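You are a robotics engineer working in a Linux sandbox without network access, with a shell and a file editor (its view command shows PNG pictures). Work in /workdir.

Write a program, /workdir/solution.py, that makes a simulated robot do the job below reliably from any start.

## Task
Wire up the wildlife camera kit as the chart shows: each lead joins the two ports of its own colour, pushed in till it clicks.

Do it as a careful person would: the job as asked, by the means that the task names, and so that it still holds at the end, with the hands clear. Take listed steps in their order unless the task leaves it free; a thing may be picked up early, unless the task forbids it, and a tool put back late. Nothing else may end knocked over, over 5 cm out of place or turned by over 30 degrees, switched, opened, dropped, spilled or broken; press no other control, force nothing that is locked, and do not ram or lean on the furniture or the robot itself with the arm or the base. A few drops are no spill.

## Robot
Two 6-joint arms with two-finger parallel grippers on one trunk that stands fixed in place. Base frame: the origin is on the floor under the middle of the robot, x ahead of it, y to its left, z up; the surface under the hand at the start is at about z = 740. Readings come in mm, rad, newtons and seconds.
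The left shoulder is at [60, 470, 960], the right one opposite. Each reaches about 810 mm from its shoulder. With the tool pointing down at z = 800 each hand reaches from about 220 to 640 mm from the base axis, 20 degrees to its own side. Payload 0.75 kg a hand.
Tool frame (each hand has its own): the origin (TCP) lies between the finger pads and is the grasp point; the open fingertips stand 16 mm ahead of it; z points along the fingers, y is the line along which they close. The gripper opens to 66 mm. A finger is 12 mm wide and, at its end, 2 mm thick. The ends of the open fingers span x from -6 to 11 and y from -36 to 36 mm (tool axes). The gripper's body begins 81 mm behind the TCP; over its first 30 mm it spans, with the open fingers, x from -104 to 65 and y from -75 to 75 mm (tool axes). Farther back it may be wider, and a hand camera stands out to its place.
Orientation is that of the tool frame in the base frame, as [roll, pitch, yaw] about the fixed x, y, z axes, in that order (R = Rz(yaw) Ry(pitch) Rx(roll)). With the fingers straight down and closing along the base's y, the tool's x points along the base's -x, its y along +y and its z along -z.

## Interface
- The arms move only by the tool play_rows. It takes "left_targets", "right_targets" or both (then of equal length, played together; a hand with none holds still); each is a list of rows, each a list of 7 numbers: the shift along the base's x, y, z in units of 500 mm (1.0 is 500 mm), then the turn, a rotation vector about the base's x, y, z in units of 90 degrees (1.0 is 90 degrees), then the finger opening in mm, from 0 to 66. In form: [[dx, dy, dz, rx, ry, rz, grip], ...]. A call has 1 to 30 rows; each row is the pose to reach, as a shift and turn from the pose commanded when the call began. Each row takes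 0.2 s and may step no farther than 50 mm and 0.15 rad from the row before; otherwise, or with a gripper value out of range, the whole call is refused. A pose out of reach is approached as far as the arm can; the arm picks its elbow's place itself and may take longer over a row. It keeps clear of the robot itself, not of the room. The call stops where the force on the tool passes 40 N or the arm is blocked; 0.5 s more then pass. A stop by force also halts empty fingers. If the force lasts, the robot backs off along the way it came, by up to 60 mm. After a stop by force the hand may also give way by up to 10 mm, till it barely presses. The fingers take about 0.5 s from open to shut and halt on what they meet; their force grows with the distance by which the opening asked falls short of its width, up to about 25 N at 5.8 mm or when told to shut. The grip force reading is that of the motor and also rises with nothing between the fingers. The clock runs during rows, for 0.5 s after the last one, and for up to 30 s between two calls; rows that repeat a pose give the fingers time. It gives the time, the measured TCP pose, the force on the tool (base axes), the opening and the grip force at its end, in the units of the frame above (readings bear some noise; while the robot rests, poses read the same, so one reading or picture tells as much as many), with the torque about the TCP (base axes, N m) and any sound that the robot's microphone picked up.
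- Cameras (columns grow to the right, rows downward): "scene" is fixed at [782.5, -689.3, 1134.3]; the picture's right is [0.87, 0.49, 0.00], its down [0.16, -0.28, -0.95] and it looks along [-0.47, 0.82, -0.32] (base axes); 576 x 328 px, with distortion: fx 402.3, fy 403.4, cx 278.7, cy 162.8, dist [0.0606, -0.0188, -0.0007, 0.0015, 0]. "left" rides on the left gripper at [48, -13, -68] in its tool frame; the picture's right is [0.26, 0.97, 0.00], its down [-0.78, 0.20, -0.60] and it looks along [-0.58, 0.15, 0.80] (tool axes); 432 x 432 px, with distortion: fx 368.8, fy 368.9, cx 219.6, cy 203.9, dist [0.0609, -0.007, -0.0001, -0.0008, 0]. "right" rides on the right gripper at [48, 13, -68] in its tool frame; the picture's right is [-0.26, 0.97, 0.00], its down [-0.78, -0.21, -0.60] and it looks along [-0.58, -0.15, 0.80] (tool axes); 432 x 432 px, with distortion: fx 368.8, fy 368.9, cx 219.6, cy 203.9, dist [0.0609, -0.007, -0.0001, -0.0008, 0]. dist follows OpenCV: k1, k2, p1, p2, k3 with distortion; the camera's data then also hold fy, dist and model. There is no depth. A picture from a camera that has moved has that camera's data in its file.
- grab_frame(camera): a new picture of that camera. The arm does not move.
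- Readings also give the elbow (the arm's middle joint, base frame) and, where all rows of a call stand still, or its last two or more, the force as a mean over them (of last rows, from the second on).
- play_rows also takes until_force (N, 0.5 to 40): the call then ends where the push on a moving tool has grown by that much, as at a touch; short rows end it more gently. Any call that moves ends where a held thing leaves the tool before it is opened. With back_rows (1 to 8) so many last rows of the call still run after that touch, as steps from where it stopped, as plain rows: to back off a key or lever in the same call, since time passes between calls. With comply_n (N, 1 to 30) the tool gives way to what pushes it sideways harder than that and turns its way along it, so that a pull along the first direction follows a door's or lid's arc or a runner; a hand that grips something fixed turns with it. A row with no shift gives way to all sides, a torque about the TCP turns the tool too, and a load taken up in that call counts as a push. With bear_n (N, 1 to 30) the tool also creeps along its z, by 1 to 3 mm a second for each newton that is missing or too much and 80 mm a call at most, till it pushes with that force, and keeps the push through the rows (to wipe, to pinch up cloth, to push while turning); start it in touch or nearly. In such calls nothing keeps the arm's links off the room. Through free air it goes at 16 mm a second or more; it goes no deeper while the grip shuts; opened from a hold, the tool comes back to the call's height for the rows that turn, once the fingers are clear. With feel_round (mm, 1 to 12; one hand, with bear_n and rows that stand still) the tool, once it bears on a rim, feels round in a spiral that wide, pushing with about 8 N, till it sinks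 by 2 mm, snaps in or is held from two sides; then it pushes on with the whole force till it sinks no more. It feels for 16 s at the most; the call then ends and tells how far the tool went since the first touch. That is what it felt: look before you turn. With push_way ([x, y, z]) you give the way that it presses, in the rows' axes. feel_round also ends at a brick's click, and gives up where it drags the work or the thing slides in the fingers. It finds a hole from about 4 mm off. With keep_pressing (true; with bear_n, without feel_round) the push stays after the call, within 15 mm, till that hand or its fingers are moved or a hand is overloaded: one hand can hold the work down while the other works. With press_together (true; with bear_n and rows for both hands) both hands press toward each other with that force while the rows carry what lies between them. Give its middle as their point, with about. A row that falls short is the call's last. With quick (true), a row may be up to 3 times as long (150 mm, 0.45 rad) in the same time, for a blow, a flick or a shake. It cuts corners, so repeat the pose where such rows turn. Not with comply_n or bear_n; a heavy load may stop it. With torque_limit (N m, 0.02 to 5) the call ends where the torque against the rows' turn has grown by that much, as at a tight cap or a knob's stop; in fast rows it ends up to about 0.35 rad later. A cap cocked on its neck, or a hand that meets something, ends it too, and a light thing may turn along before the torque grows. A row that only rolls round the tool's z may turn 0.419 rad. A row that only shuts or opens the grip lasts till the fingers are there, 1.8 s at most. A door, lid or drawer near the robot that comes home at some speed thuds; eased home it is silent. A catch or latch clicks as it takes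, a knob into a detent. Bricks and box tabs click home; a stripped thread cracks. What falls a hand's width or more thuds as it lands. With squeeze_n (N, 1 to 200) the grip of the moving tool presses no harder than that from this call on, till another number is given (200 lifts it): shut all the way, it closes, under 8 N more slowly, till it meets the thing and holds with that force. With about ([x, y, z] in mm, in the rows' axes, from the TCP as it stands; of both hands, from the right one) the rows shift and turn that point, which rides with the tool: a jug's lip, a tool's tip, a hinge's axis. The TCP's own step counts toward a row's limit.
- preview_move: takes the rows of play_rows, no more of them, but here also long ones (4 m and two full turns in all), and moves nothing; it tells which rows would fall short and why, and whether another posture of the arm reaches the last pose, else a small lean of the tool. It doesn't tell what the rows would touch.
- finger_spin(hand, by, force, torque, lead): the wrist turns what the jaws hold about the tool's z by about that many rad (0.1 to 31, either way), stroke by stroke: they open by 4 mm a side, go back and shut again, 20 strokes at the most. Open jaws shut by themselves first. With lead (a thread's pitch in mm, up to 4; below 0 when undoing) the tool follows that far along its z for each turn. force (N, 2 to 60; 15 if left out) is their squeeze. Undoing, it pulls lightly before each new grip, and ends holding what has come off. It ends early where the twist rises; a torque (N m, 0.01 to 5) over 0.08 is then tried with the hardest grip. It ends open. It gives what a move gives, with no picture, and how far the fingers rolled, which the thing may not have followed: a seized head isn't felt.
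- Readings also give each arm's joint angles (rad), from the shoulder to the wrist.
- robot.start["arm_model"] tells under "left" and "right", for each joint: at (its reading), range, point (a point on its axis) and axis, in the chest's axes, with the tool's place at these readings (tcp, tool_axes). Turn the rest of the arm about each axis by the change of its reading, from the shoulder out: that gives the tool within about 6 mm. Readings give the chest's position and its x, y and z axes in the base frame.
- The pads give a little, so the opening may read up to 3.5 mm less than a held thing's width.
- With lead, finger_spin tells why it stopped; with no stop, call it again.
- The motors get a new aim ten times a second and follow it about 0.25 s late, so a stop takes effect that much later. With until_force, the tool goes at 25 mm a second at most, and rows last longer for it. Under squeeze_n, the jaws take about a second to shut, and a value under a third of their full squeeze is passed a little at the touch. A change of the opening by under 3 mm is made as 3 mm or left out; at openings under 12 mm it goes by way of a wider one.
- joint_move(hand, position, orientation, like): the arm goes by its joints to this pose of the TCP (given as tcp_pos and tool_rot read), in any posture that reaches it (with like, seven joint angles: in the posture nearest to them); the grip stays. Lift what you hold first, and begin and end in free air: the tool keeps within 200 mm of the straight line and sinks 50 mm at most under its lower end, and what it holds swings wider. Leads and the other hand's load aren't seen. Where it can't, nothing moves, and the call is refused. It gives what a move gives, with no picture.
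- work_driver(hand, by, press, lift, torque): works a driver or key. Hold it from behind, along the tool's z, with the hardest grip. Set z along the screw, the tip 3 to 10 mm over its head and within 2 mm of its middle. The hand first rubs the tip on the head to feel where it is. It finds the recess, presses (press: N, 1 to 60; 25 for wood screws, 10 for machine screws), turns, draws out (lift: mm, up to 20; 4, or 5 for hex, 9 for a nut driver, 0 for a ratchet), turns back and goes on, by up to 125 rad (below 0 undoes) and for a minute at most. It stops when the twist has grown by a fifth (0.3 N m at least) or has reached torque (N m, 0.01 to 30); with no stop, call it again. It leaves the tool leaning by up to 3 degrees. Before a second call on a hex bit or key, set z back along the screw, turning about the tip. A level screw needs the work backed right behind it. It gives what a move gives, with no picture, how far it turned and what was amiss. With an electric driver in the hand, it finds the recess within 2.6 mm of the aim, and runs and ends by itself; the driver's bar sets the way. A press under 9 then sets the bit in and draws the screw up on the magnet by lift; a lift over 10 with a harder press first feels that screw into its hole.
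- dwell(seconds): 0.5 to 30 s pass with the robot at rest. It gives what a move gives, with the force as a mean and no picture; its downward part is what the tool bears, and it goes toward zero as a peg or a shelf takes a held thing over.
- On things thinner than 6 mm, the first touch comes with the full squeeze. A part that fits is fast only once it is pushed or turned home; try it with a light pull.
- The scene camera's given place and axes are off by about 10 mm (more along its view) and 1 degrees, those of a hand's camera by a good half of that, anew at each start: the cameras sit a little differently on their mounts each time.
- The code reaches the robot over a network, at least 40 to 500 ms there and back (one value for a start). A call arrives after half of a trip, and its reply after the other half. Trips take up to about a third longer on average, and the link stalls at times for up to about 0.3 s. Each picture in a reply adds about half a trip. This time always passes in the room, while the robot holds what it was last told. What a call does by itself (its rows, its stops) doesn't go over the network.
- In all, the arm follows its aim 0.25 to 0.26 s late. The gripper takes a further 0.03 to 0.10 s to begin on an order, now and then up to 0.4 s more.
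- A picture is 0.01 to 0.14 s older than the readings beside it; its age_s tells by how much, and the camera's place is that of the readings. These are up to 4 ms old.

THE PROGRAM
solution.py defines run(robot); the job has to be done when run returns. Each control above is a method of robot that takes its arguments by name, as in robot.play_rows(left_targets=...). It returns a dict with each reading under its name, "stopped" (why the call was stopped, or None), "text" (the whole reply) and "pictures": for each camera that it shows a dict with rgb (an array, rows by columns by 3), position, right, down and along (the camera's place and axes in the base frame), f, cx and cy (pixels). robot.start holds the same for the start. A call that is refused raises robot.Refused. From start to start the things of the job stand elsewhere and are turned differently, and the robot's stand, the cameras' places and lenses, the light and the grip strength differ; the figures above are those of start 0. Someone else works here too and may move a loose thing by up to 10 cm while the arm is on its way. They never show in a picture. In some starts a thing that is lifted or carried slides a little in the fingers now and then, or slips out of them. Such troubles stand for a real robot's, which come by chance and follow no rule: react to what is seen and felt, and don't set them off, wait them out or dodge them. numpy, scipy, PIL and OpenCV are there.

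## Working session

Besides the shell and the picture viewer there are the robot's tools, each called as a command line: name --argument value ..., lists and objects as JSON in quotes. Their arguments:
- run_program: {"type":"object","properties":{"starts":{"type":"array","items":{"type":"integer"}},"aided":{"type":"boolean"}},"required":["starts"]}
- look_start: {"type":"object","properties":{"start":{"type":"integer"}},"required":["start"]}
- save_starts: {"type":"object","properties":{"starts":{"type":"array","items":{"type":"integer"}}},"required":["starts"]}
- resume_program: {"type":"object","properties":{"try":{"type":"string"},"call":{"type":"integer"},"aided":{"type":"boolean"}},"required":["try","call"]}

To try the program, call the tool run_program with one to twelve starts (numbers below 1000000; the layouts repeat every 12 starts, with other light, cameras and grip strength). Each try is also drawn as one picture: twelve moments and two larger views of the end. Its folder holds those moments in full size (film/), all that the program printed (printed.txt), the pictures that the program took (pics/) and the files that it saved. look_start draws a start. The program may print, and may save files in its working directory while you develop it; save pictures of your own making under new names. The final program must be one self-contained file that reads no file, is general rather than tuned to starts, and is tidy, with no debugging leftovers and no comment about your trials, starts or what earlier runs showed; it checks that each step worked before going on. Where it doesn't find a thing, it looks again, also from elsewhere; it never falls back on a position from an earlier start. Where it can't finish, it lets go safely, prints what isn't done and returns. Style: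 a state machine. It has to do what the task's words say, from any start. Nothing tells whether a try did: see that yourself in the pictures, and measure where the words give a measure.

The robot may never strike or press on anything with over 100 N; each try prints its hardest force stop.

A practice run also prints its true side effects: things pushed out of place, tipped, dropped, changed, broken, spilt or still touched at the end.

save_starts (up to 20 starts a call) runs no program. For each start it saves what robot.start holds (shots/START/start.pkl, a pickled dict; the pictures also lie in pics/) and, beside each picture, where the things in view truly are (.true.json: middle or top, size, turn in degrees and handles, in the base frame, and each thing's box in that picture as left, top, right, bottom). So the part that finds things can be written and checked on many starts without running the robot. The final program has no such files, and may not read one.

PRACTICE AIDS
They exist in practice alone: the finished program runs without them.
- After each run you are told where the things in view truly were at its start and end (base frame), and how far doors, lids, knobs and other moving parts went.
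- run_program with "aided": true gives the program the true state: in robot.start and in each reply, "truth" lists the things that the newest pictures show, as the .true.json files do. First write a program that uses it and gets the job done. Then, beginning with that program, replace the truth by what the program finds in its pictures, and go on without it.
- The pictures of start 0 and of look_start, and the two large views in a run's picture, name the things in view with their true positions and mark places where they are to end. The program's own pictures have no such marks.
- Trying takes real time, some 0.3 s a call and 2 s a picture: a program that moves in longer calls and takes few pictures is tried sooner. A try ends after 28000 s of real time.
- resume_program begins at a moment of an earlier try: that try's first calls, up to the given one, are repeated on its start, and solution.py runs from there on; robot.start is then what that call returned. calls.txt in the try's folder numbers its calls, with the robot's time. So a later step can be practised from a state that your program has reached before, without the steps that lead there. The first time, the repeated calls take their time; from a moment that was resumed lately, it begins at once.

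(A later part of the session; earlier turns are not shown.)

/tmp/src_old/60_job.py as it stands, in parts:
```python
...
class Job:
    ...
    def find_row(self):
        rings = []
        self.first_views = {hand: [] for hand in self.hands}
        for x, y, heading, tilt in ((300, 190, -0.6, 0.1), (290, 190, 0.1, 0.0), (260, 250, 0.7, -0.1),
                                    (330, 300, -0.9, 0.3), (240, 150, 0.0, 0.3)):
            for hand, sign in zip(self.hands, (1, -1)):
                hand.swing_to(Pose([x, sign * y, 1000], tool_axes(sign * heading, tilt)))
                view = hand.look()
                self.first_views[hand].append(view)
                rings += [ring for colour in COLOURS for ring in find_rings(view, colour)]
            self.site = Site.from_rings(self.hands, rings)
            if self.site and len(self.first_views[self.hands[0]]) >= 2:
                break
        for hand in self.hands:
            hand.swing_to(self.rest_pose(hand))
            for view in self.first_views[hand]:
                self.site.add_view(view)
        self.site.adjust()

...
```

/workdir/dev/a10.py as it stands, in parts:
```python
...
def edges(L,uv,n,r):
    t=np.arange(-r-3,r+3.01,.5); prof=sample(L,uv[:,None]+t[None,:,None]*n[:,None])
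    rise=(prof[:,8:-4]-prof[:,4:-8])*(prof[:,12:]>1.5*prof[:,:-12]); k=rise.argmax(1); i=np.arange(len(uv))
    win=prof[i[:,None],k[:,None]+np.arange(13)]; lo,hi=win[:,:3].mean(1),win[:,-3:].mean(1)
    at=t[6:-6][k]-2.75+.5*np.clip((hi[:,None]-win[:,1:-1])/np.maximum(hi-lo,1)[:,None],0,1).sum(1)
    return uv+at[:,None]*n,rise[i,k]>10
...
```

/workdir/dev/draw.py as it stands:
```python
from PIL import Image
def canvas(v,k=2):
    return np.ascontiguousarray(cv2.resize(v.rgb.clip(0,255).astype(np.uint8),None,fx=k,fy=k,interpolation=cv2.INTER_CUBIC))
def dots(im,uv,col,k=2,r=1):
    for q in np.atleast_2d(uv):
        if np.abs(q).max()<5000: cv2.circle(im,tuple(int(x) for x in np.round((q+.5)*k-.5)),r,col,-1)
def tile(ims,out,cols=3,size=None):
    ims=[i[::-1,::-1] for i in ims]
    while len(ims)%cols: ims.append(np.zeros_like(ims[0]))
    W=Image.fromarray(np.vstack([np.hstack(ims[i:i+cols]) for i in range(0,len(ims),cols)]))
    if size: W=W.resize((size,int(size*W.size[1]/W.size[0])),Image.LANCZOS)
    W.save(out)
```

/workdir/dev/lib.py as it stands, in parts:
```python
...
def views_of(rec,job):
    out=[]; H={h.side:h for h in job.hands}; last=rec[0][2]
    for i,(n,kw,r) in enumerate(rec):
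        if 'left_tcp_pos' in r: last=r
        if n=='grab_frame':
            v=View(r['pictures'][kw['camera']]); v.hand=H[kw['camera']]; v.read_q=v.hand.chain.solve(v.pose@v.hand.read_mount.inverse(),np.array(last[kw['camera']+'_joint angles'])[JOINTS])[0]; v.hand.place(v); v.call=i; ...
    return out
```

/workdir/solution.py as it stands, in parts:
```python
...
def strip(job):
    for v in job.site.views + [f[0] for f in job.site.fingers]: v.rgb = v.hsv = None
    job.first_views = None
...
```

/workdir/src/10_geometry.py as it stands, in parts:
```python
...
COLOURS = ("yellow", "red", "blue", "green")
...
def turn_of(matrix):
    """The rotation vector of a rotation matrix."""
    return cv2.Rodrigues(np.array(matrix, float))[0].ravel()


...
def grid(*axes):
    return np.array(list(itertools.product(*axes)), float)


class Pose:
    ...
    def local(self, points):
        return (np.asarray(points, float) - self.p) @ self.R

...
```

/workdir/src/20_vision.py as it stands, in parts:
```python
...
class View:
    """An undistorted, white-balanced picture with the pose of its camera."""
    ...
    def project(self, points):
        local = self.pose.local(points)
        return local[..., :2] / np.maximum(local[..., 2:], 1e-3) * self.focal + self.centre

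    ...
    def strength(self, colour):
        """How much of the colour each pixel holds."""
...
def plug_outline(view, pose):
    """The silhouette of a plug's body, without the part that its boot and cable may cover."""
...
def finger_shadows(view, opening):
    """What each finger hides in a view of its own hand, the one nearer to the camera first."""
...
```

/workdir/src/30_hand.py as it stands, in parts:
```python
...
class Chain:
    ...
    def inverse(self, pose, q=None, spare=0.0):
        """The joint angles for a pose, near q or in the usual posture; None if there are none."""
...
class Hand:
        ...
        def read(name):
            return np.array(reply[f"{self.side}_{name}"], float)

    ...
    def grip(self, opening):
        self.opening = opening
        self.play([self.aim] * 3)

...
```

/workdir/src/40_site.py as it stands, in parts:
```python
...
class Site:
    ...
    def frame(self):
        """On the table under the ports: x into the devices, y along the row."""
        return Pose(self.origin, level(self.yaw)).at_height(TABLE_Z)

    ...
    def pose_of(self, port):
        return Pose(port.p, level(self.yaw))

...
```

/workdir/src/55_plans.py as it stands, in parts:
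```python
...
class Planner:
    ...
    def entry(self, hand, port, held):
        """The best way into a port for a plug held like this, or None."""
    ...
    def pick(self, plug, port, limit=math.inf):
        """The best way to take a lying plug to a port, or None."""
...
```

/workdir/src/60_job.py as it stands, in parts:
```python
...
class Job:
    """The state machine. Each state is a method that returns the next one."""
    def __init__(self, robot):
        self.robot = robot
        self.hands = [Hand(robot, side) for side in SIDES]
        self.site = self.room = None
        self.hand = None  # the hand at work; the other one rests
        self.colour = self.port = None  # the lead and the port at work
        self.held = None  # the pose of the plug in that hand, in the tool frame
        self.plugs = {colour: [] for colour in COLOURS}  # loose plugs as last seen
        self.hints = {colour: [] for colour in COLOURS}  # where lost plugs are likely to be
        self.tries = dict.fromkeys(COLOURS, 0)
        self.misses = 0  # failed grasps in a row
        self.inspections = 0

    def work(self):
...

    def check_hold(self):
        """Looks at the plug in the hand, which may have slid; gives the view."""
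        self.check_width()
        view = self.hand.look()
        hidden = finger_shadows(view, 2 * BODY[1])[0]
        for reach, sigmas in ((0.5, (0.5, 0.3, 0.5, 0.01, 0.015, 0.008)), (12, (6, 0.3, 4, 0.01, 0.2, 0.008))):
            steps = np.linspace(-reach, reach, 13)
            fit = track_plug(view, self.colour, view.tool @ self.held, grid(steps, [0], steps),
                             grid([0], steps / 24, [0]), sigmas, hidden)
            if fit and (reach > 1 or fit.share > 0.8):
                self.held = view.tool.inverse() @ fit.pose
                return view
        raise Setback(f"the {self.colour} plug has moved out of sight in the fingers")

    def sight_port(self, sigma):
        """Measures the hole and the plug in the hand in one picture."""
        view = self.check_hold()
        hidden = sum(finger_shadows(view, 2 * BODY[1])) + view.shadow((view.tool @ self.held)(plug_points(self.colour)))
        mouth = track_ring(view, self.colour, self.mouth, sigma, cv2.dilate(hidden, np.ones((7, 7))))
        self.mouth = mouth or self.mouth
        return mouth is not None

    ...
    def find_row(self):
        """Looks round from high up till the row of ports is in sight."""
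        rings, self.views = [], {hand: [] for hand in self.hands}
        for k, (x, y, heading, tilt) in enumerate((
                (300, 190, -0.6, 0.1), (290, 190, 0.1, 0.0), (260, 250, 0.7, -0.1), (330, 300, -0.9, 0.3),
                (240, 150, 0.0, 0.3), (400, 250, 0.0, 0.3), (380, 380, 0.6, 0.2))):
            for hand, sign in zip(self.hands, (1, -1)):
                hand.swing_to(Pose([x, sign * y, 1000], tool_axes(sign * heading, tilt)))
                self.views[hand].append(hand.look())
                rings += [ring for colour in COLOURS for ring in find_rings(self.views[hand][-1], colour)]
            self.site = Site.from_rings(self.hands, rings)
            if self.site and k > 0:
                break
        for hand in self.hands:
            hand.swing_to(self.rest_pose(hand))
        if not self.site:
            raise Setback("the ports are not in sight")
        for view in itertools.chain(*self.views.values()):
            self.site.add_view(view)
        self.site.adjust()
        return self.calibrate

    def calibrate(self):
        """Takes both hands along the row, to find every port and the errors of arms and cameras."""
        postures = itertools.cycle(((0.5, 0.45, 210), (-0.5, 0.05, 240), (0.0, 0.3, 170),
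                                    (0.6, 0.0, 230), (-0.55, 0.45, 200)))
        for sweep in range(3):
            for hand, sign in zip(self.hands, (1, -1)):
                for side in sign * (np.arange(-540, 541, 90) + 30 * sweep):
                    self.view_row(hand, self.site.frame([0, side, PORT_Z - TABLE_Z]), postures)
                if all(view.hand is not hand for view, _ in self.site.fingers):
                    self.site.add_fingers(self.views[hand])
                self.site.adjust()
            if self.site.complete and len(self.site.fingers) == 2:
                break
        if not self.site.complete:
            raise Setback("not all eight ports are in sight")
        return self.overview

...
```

```bash
cd /workdir && cat build.py dev/wrap.py dev/lib.py dev/sheet.py dev/e9.py; ls runs; ls runs/019_start5
```

```text
import sys,glob
parts=sorted(glob.glob('/workdir/src/*.py'))+(['/workdir/dev/wrap.py','/workdir/dev/'+sys.argv[1]+'.py'] if len(sys.argv)>1 else [])
open('/workdir/solution.py','w').write(''.join(open(p).read() for p in parts).rstrip()+'\n')
# ---- development wrapper
import pickle, time, traceback, sys
np.set_printoptions(suppress=True, precision=1, linewidth=200)
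class Recorder:
    def __init__(s, robot):
        s.r = robot; s.start = robot.start; s.Refused = robot.Refused; s.rec = [('start', {}, dict(robot.start))]; s.truth = robot.start.get('truth'); s.n = 0
    def __getattr__(s, name):
        f = getattr(s.r, name)
        def call(**kw):
            rep = f(**kw); s.n += 1; s.rec.append((name, kw, dict(rep))); s.last = rep
            if rep.get('truth'): s.truth = rep['truth']
            if name != 'preview_move':
                extra = [l for l in rep['text'].split('\n') if l and not l.startswith(('time_s', 'left_', 'right_', 'chest', 'left joints', 'right joints', 'taken'))]
                if extra and name != 'grab_frame': print(f'  [{s.n} {name}]', ' | '.join(extra)[:420])
            return rep
        return call
    def save(s): pickle.dump(s.rec, open('rec.pkl', 'wb'))
def report(job):
    site = job.site
    print('yaw %.2f' % math.degrees(site.yaw), ' '.join(f"{p.colour[0]}{p.p}x{p.sightings}" for p in sorted(site.ports, key=lambda p: -site.frame.local(p.p)[1])))
    for h in job.hands: print(h.side, 'off', h.offsets * 1e3, 'mnt', h.mount_error[:3], h.mount_error[3:] * 1e3, 'bloom %.2f' % h.bloom, 'slack', np.sqrt(np.mean([v.slack ** 2 for v in site.views if v.hand is h], 0)) * [1, 1, 1, 1e3, 1e3, 1e3])
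def strip(job):
    for v in job.site.views + [f[0] for f in job.site.fingers]: v.rgb = v.hsv = None
    job.first_views = None
def freeze(job, name):
    import types
    class P(pickle.Pickler):
        def persistent_id(s, o):
            if isinstance(o, Recorder): return 'robot'
            if isinstance(o, type) and globals().get(o.__name__) is o and o.__module__ == __name__: return 'cls:' + o.__name__
            if isinstance(o, View): return None
    with open(name, 'wb') as f: P(f).dump(job)
def thaw(name, robot=None):
    class U(pickle.Unpickler):
        def persistent_load(s, k): return robot if k == 'robot' else globals()[k[4:]]
    return U(open(name, 'rb')).load()
View.__getstate__ = lambda s: {k: v for k, v in s.__dict__.items() if k not in ('rgb', 'hsv')}
def run(robot):
    robot = Recorder(robot); t = time.time()
    try: experiment(robot)
    except Exception: traceback.print_exc(file=sys.stdout)
    robot.save(); print('calls', robot.n, 'real %.0f s' % (time.time() - t), 'cpu %.0f' % time.process_time())
import glob
for f in sorted(glob.glob('/workdir/src/*.py'))+['/workdir/dev/wrap.py','/workdir/dev/draw.py']: exec(compile(open(f).read(),f,'exec'))
def true_plugs(rec):
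    plugs={}; leads={}
    for n,kw,r in rec:
        for t in r.get('truth',[]):
            if 'plug' in t['name']: plugs[(t['name'].split()[0],tuple(np.round(t['centre'])))]=t
            if 'lead' in t['name']: leads[t['name'].split()[0]]=t
    out=[]
    for (c,_),t in plugs.items():
        a=np.radians(t['yaw']); u=np.array([np.cos(a),np.sin(a),0])
        if u@(np.array(t['centre'])-leads[c]['centre'])<0: u=-u
        out.append((c,np.array(t['centre'])-u*(PIN[c]-10)/2,math.atan2(u[1],u[0])))
    return out
def views_of(rec,job):
    out=[]; H={h.side:h for h in job.hands}; last=rec[0][2]
    for i,(n,kw,r) in enumerate(rec):
        if 'left_tcp_pos' in r: last=r
        if n=='grab_frame':
            v=View(r['pictures'][kw['camera']]); v.hand=H[kw['camera']]; v.read_q=v.hand.chain.solve(v.pose@v.hand.read_mount.inverse(),np.array(last[kw['camera']+'_joint angles'])[JOINTS])[0]; v.hand.place(v); v.call=i; v.width=last[kw['camera']+'_width']; out.append(v)
    return out
import sys,glob
from PIL import Image,ImageDraw
def sheet(files,out,cols=4,size=432,flip=True):
    rows=(len(files)+cols-1)//cols
    W=Image.new('RGB',(size*cols,size*rows))
    for i,f in enumerate(files):
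        im=Image.open(f).convert('RGB')
        if flip and im.size[0]==im.size[1]: im=im.rotate(180)
        im=im.resize((size,int(size*im.size[1]/im.size[0])),Image.LANCZOS)
        ImageDraw.Draw(im).text((3,3),f.split('/')[-1],fill=(255,0,255))
        W.paste(im,((i%cols)*size,(i//cols)*size))
    W.save(out)
if __name__=='__main__':
    sheet(sys.argv[4:],sys.argv[1],int(sys.argv[2]),int(sys.argv[3]))
def experiment(robot):
    job = thaw('/workdir/runs/018_start5/job.pkl', robot); L, R = job.hands; site = job.site
    port = site.ports_of('red')[0]; P = site.pose_of(port); held = job.held
    tip = lambda: P.local((L.pose @ held)([45, 0, 0]))
    at = lambda d, y=0, z=0: P.stepped([d - 45, y, z]) @ held.inverse()
    L.drive([L.chain.inverse(at(30, .3, -1), L.q)]); print(tip(), L.force); L.look()
    L.opening = 28; L.play([L.aim] * 3); print(tip(), L.force, L.width); L.look()
    L.go(L.pose.moved([-15, 0, 25])); L.look()
    L.opening = 60; L.go(L.pose.moved([-25, 0, 45])); L.look()
    for s in (-.6, .6):
        job.travel(L, viewpoint(site, L, P.p, 150, [(site.yaw + s, 0.0)])); L.look()
    freeze(job, 'job.pkl')
002_start1
003_start5
004_start5
006_start0
006_start18
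006_start3
007_start5
008_start0
009_start1
009_start10
009_start11
009_start2
009_start3
009_start4
009_start5
009_start6
009_start7
009_start8
009_start9
010_start0
011_start5
012_start5
013_start5
014_start5
015_start5
016_start5
017_start5
018_start5
019_start5
calls.txt
film
film.png
pics
printed.txt
rec.pkl
solution.py
```

View /workdir/start0/pics/000_scene.png

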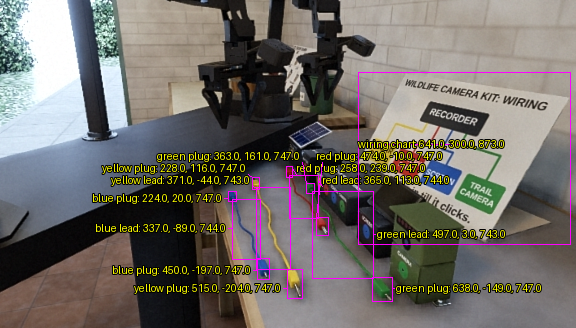

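```bash
cd /workdir && cat dev/draw.py; head -5 runs/019_start5/calls.txt; cat runs/019_start5/printed.txt | head -30; python3 -c "
import pickle
r=pickle.load(open('runs/019_start5/rec.pkl','rb'))
print(r[1][2].keys()); print(r[1][2]['text']); print(r[1][2].get('truth'))
"
```

```text
from PIL import Image
def canvas(v,k=2):
    return np.ascontiguousarray(cv2.resize(v.rgb.clip(0,255).astype(np.uint8),None,fx=k,fy=k,interpolation=cv2.INTER_CUBIC))
def dots(im,uv,col,k=2,r=1):
    for q in np.atleast_2d(uv):
        if np.abs(q).max()<5000: cv2.circle(im,tuple(int(x) for x in np.round((q+.5)*k-.5)),r,col,-1)
def tile(ims,out,cols=3,size=None):
    ims=[i[::-1,::-1] for i in ims]
    while len(ims)%cols: ims.append(np.zeros_like(ims[0]))
    W=Image.fromarray(np.vstack([np.hstack(ims[i:i+cols]) for i in range(0,len(ims),cols)]))
    if size: W=W.resize((size,int(size*W.size[1]/W.size[0])),Image.LANCZOS)
    W.save(out)
1 1.7 s joint_move
2 1.8 s grab_frame
3 3.1 s joint_move
4 3.1 s grab_frame
5 4.6 s joint_move
[31.6  0.7 -1.5] [11.4 -8.6 -7.9]
[29.2 -0.9 -0.3] [ 3.4 -3.3 -4.5] 27.9
Traceback (most recent call last):
  File "solution.py", line 923, in run
    try: experiment(robot)
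         ~~~~~~~~~~^^^^^^^
  File "solution.py", line 936, in experiment
    job.travel(L, viewpoint(site, L, P.p, 150, [(site.yaw + s, 0.0)])); L.look()
    ~~~~~~~~~~^^^^^^^^^^^^^^^^^^^^^^^^^^^^^^^^^^^^^^^^^^^^^^^^^^^^^^^^
  File "solution.py", line 818, in travel
    top = max(CRUISE_Z, now.p[2], goal.p[2])
                                  ^^^^^^
AttributeError: 'NoneType' object has no attribute 'p'
calls 8 real 6 s cpu 1
dict_keys(['stopped', 'text', 'time_s', 'left_tcp_pos', 'left_tool_rot', 'left_contact_force', 'left_wrist_torque', 'left_width', 'left_gripper_force', 'left_joint angles', 'left_elbow', 'right_tcp_pos', 'right_tool_rot', 'right_contact_force', 'right_wrist_torque', 'right_width', 'right_gripper_force', 'right_joint angles', 'right_elbow', "left joints allow a turn about the tool's z of", 'chest position', 'chest axes', 'truth', 'pictures'])
time_s: 143.4
left_tcp_pos: [460.0, 118.9, 791.3]
left_tool_rot: [-3.093, 0.354, -3.128]
left_contact_force: [11.4, -8.6, -7.9]
left_wrist_torque: [0.08, 0.22, -0.02]
left_width: 13.9
left_gripper_force: 30.2
left_joint angles: [0.803, 0.677, 0.0, 1.527, -0.353, 0.684, 1.054]
left_elbow: [223.0, 300.8, 1156.0]
right_tcp_pos: [257.8, -444.1, 1045.9]
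right_tool_rot: [3.091, -0.003, -3.14]
right_contact_force: [-0.5, -0.3, 0.0]
right_wrist_torque: [0.01, -0.01, 0.02]
right_width: 65.9
right_gripper_force: 0.2
right_joint angles: [0.079, -0.531, 0.0, 2.114, 0.052, 1.56, 0.077]
right_elbow: [-39.9, -478.1, 1249.0]
left joints allow a turn about the tool's z of: [4.014, -1.92]
chest position: [0.1, 0.0, 960.0]
chest axes: [[1.0, 0.0, -0.0002], [0.0, 1.0, 0.0], [0.0002, 0.0, 1.0]]
[{'name': 'blue lead', 'centre': [260.0, -36.0, 744.0], 'corners': [[260.0, -168.0, 747.0], [260.0, -168.0, 747.0], [260.0, 96.0, 747.0], [260.0, 96.0, 747.0]], 'top_z': 748.0}, {'name': 'blue plug', 'centre': [260.0, 121.0, 747.0], 'size': [15.0, 15.0, 54.0], 'yaw': -93.0, 'tilt': 90, 'foot_top_z': [740.0, 755.0]}, {'name': 'blue plug', 'centre': [260.0, -193.0, 747.0], 'size': [15.0, 15.0, 54.0], 'yaw': -90.0, 'tilt': 90, 'foot_top_z': [740.0, 755.0]}, {'name': 'yellow lead', 'centre': [305.0, 30.0, 743.0], 'corners': [[335.0, -150.0, 747.0], [335.0, -150.0, 747.0], [274.0, 209.0, 747.0], [274.0, 209.0, 747.0]], 'top_z': 748.0}, {'name': 'yellow plug', 'centre': [269.0, 242.0, 747.0], 'size': [15.0, 15.0, 70.0], 'yaw': -86.0, 'tilt': 90, 'foot_top_z': [740.0, 755.0]}, {'name': 'yellow plug', 'centre': [340.0, -182.0, 747.0], 'size': [15.0, 15.0, 70.0], 'yaw': -80.0, 'tilt': 90, 'foot_top_z': [740.0, 755.0]}, {'name': 'red lead', 'centre': [361.0, 45.0, 754.0], 'corners': [[335.0, -76.0, 748.0], [442.0, 125.0, 776.0], [414.0, 121.0, 773.0], [335.0, -76.0, 748.0]], 'top_z': 777.0}, {'name': 'red plug', 'centre': [475.0, 125.0, 776.0], 'size': [15.0, 15.0, 70.0], 'yaw': -143.0, 'tilt': 90, 'foot_top_z': [768.0, 784.0]}, {'name': 'red plug', 'centre': [340.0, -109.0, 747.0], 'size': [15.0, 15.0, 70.0], 'yaw': 177.0, 'tilt': 90, 'foot_top_z': [740.0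, 755.0]}, {'name': 'green lead', 'centre': [429.0, -28.0, 743.0], 'corners': [[441.0, -210.0, 747.0], [441.0, -210.0, 747.0], [417.0, 153.0, 747.0], [417.0, 153.0, 747.0]], 'top_z': 748.0}, {'name': 'green plug', 'centre': [415.0, 178.0, 747.0], 'size': [15.0, 15.0, 54.0], 'yaw': -93.0, 'tilt': 90, 'foot_top_z': [740.0, 755.0]}, {'name': 'green plug', 'centre': [443.0, -235.0, 747.0], 'size': [15.0, 15.0, 54.0], 'yaw': -90.0, 'tilt': 90, 'foot_top_z': [740.0, 755.0]}, {'name': 'wiring chart', 'centre': [768.0, -64.0, 873.0], 'size': [420.0, 193.0, 265.0], 'yaw': -103.0, 'tilt': 0, 'foot_top_z': [740.0, 1005.0]}]
```

```bash
cd /workdir && cat > dev/wrap.py <<'EOF'
# ---- development wrapper
import pickle, time, traceback, sys
np.set_printoptions(suppress=True, precision=1, linewidth=200)
LOG = []
def log(*a):
    LOG.append(' '.join(str(x) for x in a))
class Recorder:
    def __init__(s, robot):
        s.r = robot; s.start = robot.start; s.Refused = robot.Refused; s.rec = [('start', {}, dict(robot.start))]; s.truth = robot.start.get('truth'); s.n = 0; s.t = 0
    def __getattr__(s, name):
        f = getattr(s.r, name)
        def call(**kw):
            rep = f(**kw); s.n += 1; s.rec.append((name, kw, dict(rep))); s.last = rep; s.t = rep.get('time_s', s.t)
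            if rep.get('truth'): s.truth = rep['truth']
            if name != 'preview_move':
                extra = [l for l in rep['text'].split('\n') if l and not l.startswith(('time_s', 'left_', 'right_', 'chest', 'left joints', 'right joints', 'taken'))]
                if extra and name != 'grab_frame': log(f'  !![{s.n} {name}]', ' | '.join(extra)[:420])
            return rep
        return call
    def save(s): pickle.dump(s.rec, open('rec.pkl', 'wb'))
def report(job):
    site = job.site
    log('yaw %.2f' % math.degrees(site.yaw), ' '.join(f"{p.colour[0]}{p.p}x{p.sightings}" for p in sorted(site.ports, key=lambda p: -site.frame.local(p.p)[1])))
    for h in job.hands: log(h.side, 'off', h.offsets * 1e3, 'mnt', h.mount_error[:3], h.mount_error[3:] * 1e3, 'bloom %.2f' % h.bloom, 'slack', np.sqrt(np.mean([v.slack ** 2 for v in site.views if v.hand is h], 0)) * [1, 1, 1, 1e3, 1e3, 1e3])
def freeze(job, name):
    class P(pickle.Pickler):
        def persistent_id(s, o):
            if isinstance(o, Recorder): return 'robot'
            if isinstance(o, type) and globals().get(o.__name__) is o and o.__module__ == __name__: return 'cls:' + o.__name__
    with open(name, 'wb') as f: P(f).dump(job)
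def thaw(name, robot=None):
    class U(pickle.Unpickler):
        def persistent_load(s, k): return robot if k == 'robot' else globals()[k[4:]]
    return U(open(name, 'rb')).load()
View.__getstate__ = lambda s: {k: v for k, v in s.__dict__.items() if k not in ('rgb', 'hsv')}
def ps(p): return 'None' if p is None else f'{p.p}r{np.degrees(turn_of(p.R))}'
def hs(p): return 'None' if p is None else f'{p.p}h{math.degrees(p.heading):.0f}'
def hook(cls, name, after, before=None):
    f = getattr(cls, name)
    @functools.wraps(f)
    def g(s, *a, **k):
        if before: before(s, *a, **k)
        r = f(s, *a, **k)
        if after: after(s, r, *a, **k)
        return r
    setattr(cls, name, g)
def run(robot):
    robot = Recorder(robot); t = time.time()
    try: experiment(robot)
    except Exception: traceback.print_exc(file=sys.stdout, limit=-4)
    robot.save(); print('calls', robot.n, 'sim %.0f real %.0f s' % (robot.t, time.time() - t), 'cpu %.0f' % time.process_time())
    open('log.txt', 'w').write('\n'.join(LOG) + '\n')
EOF
cat > dev/full.py <<'EOF'
# ---- full job with logging
import os
STATES = 'find_row calibrate overview choose take_up carry enter push release regrip tow recover inspect park'.split()
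JOB = [None]
def n(): return JOB[0].robot.n
def on_state(name):
    def before(job):
        log(f'[{job.robot.n} {job.robot.t:.0f}s] {name}', job.colour or '', job.hand.side if job.hand else '')
        if name in ('choose', 'carry', 'enter', 'recover', 'inspect', 'tow', 'regrip', 'take_up'):
            job.next_state = name; job.call = job.robot.n; freeze(job, f'job_{job.robot.n}_{name}.pkl')
    return before
def after_state(job, r):
    pass
for name in STATES: hook(Job, name, None, on_state(name))
hook(Job, 'calibrate', lambda j, r: report(j))
hook(Job, 'overview', lambda j, r: log('   plugs', {c: [hs(p) for p in v] for c, v in j.plugs.items()}, j.order))
def pick_info(j, r):
    if r.__name__ in ('take_up', 'regrip'):
        k = j.pick; g = k.grip
        log('   pick', j.colour, k.hand.side, hs(k.plug), 'grip', ps(g), 'port', k.port.p, 'cost %.1f' % k.cost)
hook(Job, 'choose', pick_info)
hook(Job, 'scan', lambda j, r, aim: log(f'   {n()} scan', np.array(aim), r and r.hand.side, {c[0]: len(v) for c, v in j.plugs.items()}))
hook(Job, 'grasp', lambda j, r, *a: log(f'   {n()} grasped', ps(j.held), 'w', j.hand.width, 'wanted', ps(j.pick.grip.inverse())))
hook(Job, 'check_hold', lambda j, r: log(f'   {n()} hold', ps(j.held), 'w', j.hand.width))
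hook(Job, 'sight_port', lambda j, r, s: log(f'   {n()} sight', r, j.site.pose_of(j.port).local(j.mouth.p), 'tip', j.tip))
hook(Job, 'carry', lambda j, r: log('   entry', np.degrees(j.entry[:2]), '%.1f' % j.entry.cost))
def moved(h, r, *a, **k):
    j = JOB[0]
    if j.held is not None and getattr(j, 'mouth', None) is not None and j.port is not None and np.linalg.norm(j.tip) < 45:
        log(f'     {n()} tip', j.tip, 'F', h.force @ j.mouth.R, 'w', h.width, ('ff %.0f' % np.linalg.norm(a[2])) if len(a) == 3 else '')
hook(Hand, 'go', moved); hook(Hand, 'press', moved)
_track = track_plug
def track_plug(view, colour, guess, *a):
    fit = _track(view, colour, guess, *a)
    log(f'     {n()} track', 'None' if fit is None else f'{ps(guess.inverse() @ fit.pose)} sh {fit.share:.2f} n {len(fit.edges.points)} rms {fit.rms:.2f}')
    return fit
_print = print
def print(*a, **k):
    _print(*a, **k); log('>>', *a)
def experiment(robot):
    if os.path.exists('/workdir/dev/RESUME'):
        job = thaw(open('/workdir/dev/RESUME').read().strip(), robot); robot.n = job.call; JOB[0] = job
        job.find_row = getattr(job, job.next_state); first = job.find_row
        def once():
            del job.find_row; return first
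        once.__name__ = 'resume'; job.find_row = once
    else:
        job = JOB[0] = Job(robot)
    job.work()
    job.next_state = 'choose'; job.call = robot.n; freeze(job, 'job.pkl')
EOF
python3 - <<'EOF'
import re
p='/workdir/src/60_job.py'; s=open(p).read()
s=s.replace('''        self.held = None  # the pose of the plug in that hand, in the tool frame
''','''        self.held = None  # the pose of the plug in that hand, in the tool frame
        self.mouth = None  # the pose of that port as that hand sees it
        self.pick = self.entry = None  # the plans for taking the plug and for entering the port
        self.order = COLOURS
        self.views = {hand: [] for hand in self.hands}
''')
s=s.replace("        rings, self.views = [], {hand: [] for hand in self.hands}\n","        rings = []\n")
open(p,'w').write(s)
EOF
python3 build.py full && python3 -c "import solution"
```

```text
(no output)
```

run_program --starts '[5]' --aided true

```text
start 5: the program ran to its end; ended at 98 s after 66 calls; force stops 0; side effects: wild green lead b is still touched; wild green lead is still touched; picture: runs/020_start5/film.png
truly, at the start (base frame, mm): blue lead middle [260.0, -36.0, 744.0]; blue plug middle [260.0, 121.0, 747.0], turned -93.0 degrees; blue plug middle [260.0, -193.0, 747.0], turned -90.0 degrees; yellow lead middle [305.0, 30.0, 743.0]; yellow plug middle [269.0, 242.0, 747.0], turned -87.0 degrees; yellow plug middle [340.0, -182.0, 747.0], turned -80.0 degrees; red lead middle [377.0, -50.0, 744.0]; red plug middle [377.0, 115.0, 747.0], turned -89.0 degrees; red plug middle [377.0, -215.0, 747.0], turned -94.0 degrees; green lead middle [429.0, -28.0, 743.0]; green plug middle [415.0, 178.0, 747.0], turned -93.0 degrees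; green plug middle [443.0, -235.0, 747.0], turned -90.0 degrees
truly, at the end (base frame, mm): blue lead middle [260.0, -36.0, 744.0]; blue plug middle [260.0, 121.0, 747.0], turned -93.0 degrees; blue plug middle [260.0, -193.0, 747.0], turned -90.0 degrees; yellow lead middle [309.0, 30.0, 743.0]; yellow plug middle [269.0, 242.0, 747.0], turned -88.0 degrees; yellow plug middle [334.0, -183.0, 747.0], turned -102.0 degrees; red lead middle [375.0, -51.0, 744.0]; red plug middle [377.0, 115.0, 747.0], turned 71.0 degrees; red plug middle [377.0, -216.0, 747.0], turned 76.0 degrees; green lead middle [183.0, -415.0, 914.0]; green plug middle [246.0, -359.0, 752.0], turned -60.0 degrees; green plug middle [262.0, -447.0, 1029.0], turned -4.0 degrees
carry: the green plug has moved out of sight in the fingers
recover: recover
Not done: the yellow lead is not plugged in at both ends.
Not done: the red lead is not plugged in at both ends.
Not done: the blue lead is not plugged in at both ends.
Not done: the green lead is not plugged in at both ends.
calls 66 sim 98 real 108 s cpu 10
```

```bash
cd /workdir && cat runs/020_start5/log.txt | cut -c1-330; ls runs/020_start5/pics | tail -12
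```

```text
[0 0s] find_row  
[10 10s] calibrate  
yaw 0.07 y[478.6 251.9 775.8]x4 r[478.6 126.3 776. ]x3 y[478.9  19.6 776. ]x4 r[478.8 -26.8 776.2]x4 b[479.  -72.7 776.1]x5 g[ 479.2 -119.   776. ]x5 b[ 479.3 -230.3  776. ]x6 g[ 479.6 -355.4  775.9]x3
left off [ -4.   13.3 -17.2 -20.8  43.6   2.7] mnt [-0.5 -2.6 -5.9] [-1.   1.5 -5.1] bloom 0.17 slack [1.1 0.5 0.7 0.6 1.  1.5]
right off [ 16.5  10.2 -11.3 -50.1  13.3  19.9] mnt [ 9.1  1.1 -4.4] [ 12.2 -16.1   0.2] bloom 0.24 slack [1.6 1.1 0.8 0.7 1.7 1.5]
[36 49s] overview  right
   38 scan [ 354.4 -371.   740. ] right {'y': 0, 'r': 0, 'b': 0, 'g': 0}
   40 scan [ 354.2 -211.   740. ] right {'y': 1, 'r': 1, 'b': 1, 'g': 1}
   42 scan [354. -51. 740.] right {'y': 1, 'r': 1, 'b': 1, 'g': 1}
   46 scan [353.8 109.  740. ] left {'y': 2, 'r': 2, 'b': 2, 'g': 2}
   48 scan [353.6 269.  740. ] left {'y': 2, 'r': 2, 'b': 2, 'g': 2}
   plugs {'yellow': ['[268.6 233.  748.6]h99', '[ 339.  -174.1  747.8]h-81'], 'red': ['[375.6 105.6 747.7]h90', '[ 377.3 -207.1  747.4]h-90'], 'blue': ['[258.5 119.5 747.5]h90', '[ 258.7 -193.3  747.7]h-91'], 'green': ['[413.7 176.8 748. ]h94', '[ 443.1 -234.9  748.6]h-86']} ['green', 'red', 'yellow', 'blue']
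[48 68s] choose  left
   pick green right [ 443.1 -234.9  748.6]h-86 grip [-9.9 -2.6 15.2]r[  5.6 148.7  20.9] port [ 479.6 -355.4  775.9] cost 3.5
[48 68s] take_up green left
     52 track [-5.9  0.4 -0.8]r[1.7 0.6 0. ] sh 0.95 n 38 rms 0.42
     54 track [ 0.4  0.3 -0.7]r[0.8 0.3 0.5] sh 0.95 n 40 rms 0.59
     56 track [ 0.2 -0.1 -0.4]r[-0.5 -0.4 -0.7] sh 0.83 n 34 rms 0.32
     58 track [ 0.2 -0.1 -0.1]r[-0.4 -0.2 -0.2] sh 0.87 n 39 rms 0.33
   59 grasped [-0.8 -0.  17.4]r[   0.  -149.9    0. ] w 14.1 wanted [-0.9 -1.7 18.2]r[  -5.6 -148.7  -20.9]
     61 track [0.8 0.1 1.7]r[ 0.1 -0.6  0.2] sh 0.74 n 20 rms 0.50
     61 track [0.9 0.1 1.7]r[ 0.2 -0.7  0.2] sh 0.74 n 20 rms 0.48
   61 hold [-2.4  0.1 16.4]r[  -0.2 -150.6    0.3] w 14.1
[61 86s] carry green right
     63 tip [-19.7  -0.   -2.8] F [ 0.5 -0.3  0.6] w 14.1 
     64 track [-0.1 -0.1  0.1]r[ 0.2 -0.2 -0.3] sh 0.70 n 19 rms 0.27
     64 track None
>> carry: the green plug has moved out of sight in the fingers
[64 94s] recover green right
>> recover: recover
[64 94s] park green right
>> Not done: the yellow lead is not plugged in at both ends.
>> Not done: the red lead is not plugged in at both ends.
>> Not done: the blue lead is not plugged in at both ends.
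>> Not done: the green lead is not plugged in at both ends.
>> calls 66 sim 98 real 108 s cpu 10
065_right.json
065_right.png
067_right.json
067_right.png
069_right.json
069_right.png
071_right.json
071_right.png
075_right.json
075_right.png
079_right.json
079_right.png
```

```bash
cd /workdir && python3 dev/sheet.py /tmp/a.png 3 500 runs/020_start5/pics/0{65,67,69,71,75,79}_right.png
```

```text
(no output)
```

View /tmp/a.png

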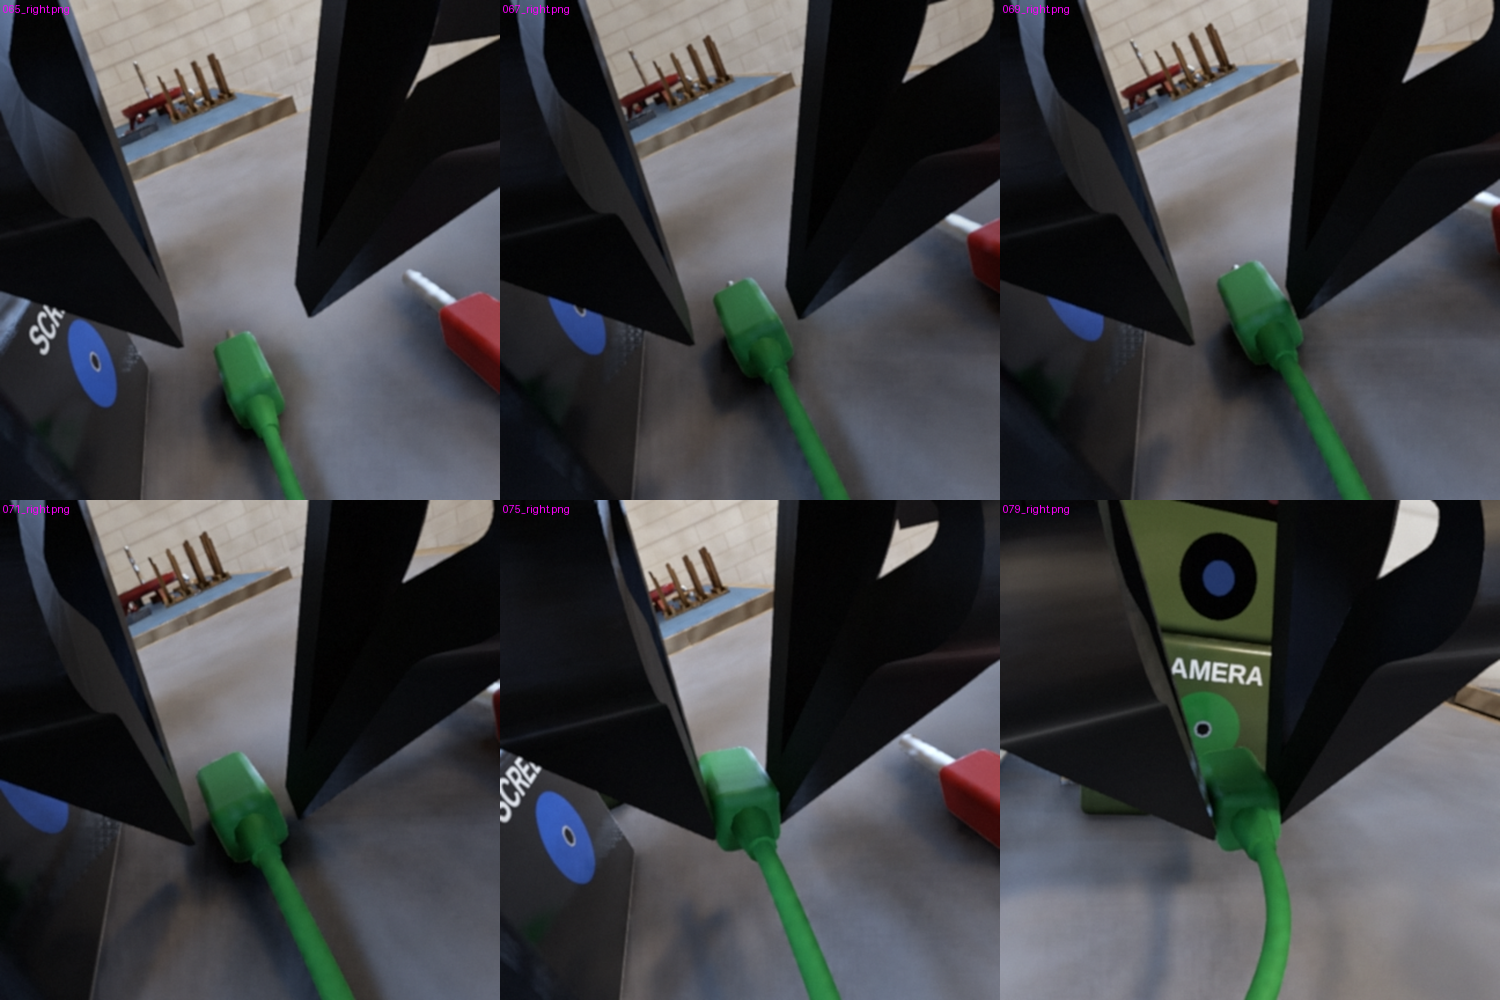

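```bash
cd /workdir && cat > dev/b1.py <<'EOF'
exec(open('/workdir/dev/lib.py').read())
run_='runs/020_start5/'
rec=pickle.load(open(run_+'rec.pkl','rb')); job=thaw(run_+'job_61_carry.pkl'); vs={v.call:v for v in views_of(rec,job)}
ims=[]
for c in (58,61,64):
    v=vs[c]; held=job.held
    hid=finger_shadows(v,15)[0]
    fit=track_plug(v,'green',v.tool@held,grid([0],[0],[0]),[(0,0,0)],(2,.3,2,.01,.05,.01),hid)
    im=canvas(v,4); st=v.strength('green')
    im2=cv2.resize(np.dstack([np.clip(st*3,0,255)]*3).astype(np.uint8),None,fx=4,fy=4)
    for I in (im,im2):
        pts,nr=plug_outline(v,v.tool@held); dots(I,v.project((v.tool@held)(pts)),(255,0,255),4,2)
        if fit: dots(I,fit.edges.pixels,(255,255,0),4,2)
        cs,_=cv2.findContours(cv2.resize(hid,None,fx=4,fy=4).astype(np.uint8),cv2.RETR_LIST,cv2.CHAIN_APPROX_NONE); cv2.drawContours(I,cs,-1,(0,128,255),1)
    cx,cy=(v.project((v.tool@held).p)*4).astype(int)
    ims+= [im[cy-260:cy+300,cx-250:cx+250],im2[cy-260:cy+300,cx-250:cx+250]]
    print(c,fit and (ps((v.tool@held).inverse()@fit.pose),fit.share,fit.spread))
tile(ims[0::2]+ims[1::2],'/tmp/a.png',3)
EOF
python3 dev/b1.py
```

```text
58 None
61 ('[-0.2  0.1  0.1]r[0.1 0.5 0.4]', np.float64(0.7407407407407407), array([0.7, 0.2, 0.4, 0. , 0. , 0. ]))
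64 ('[-0.2 -0.   0.1]r[ 0.1 -0.5 -0.3]', np.float64(0.7037037037037037), array([0.7, 0.2, 0.5, 0. , 0. , 0. ]))
```

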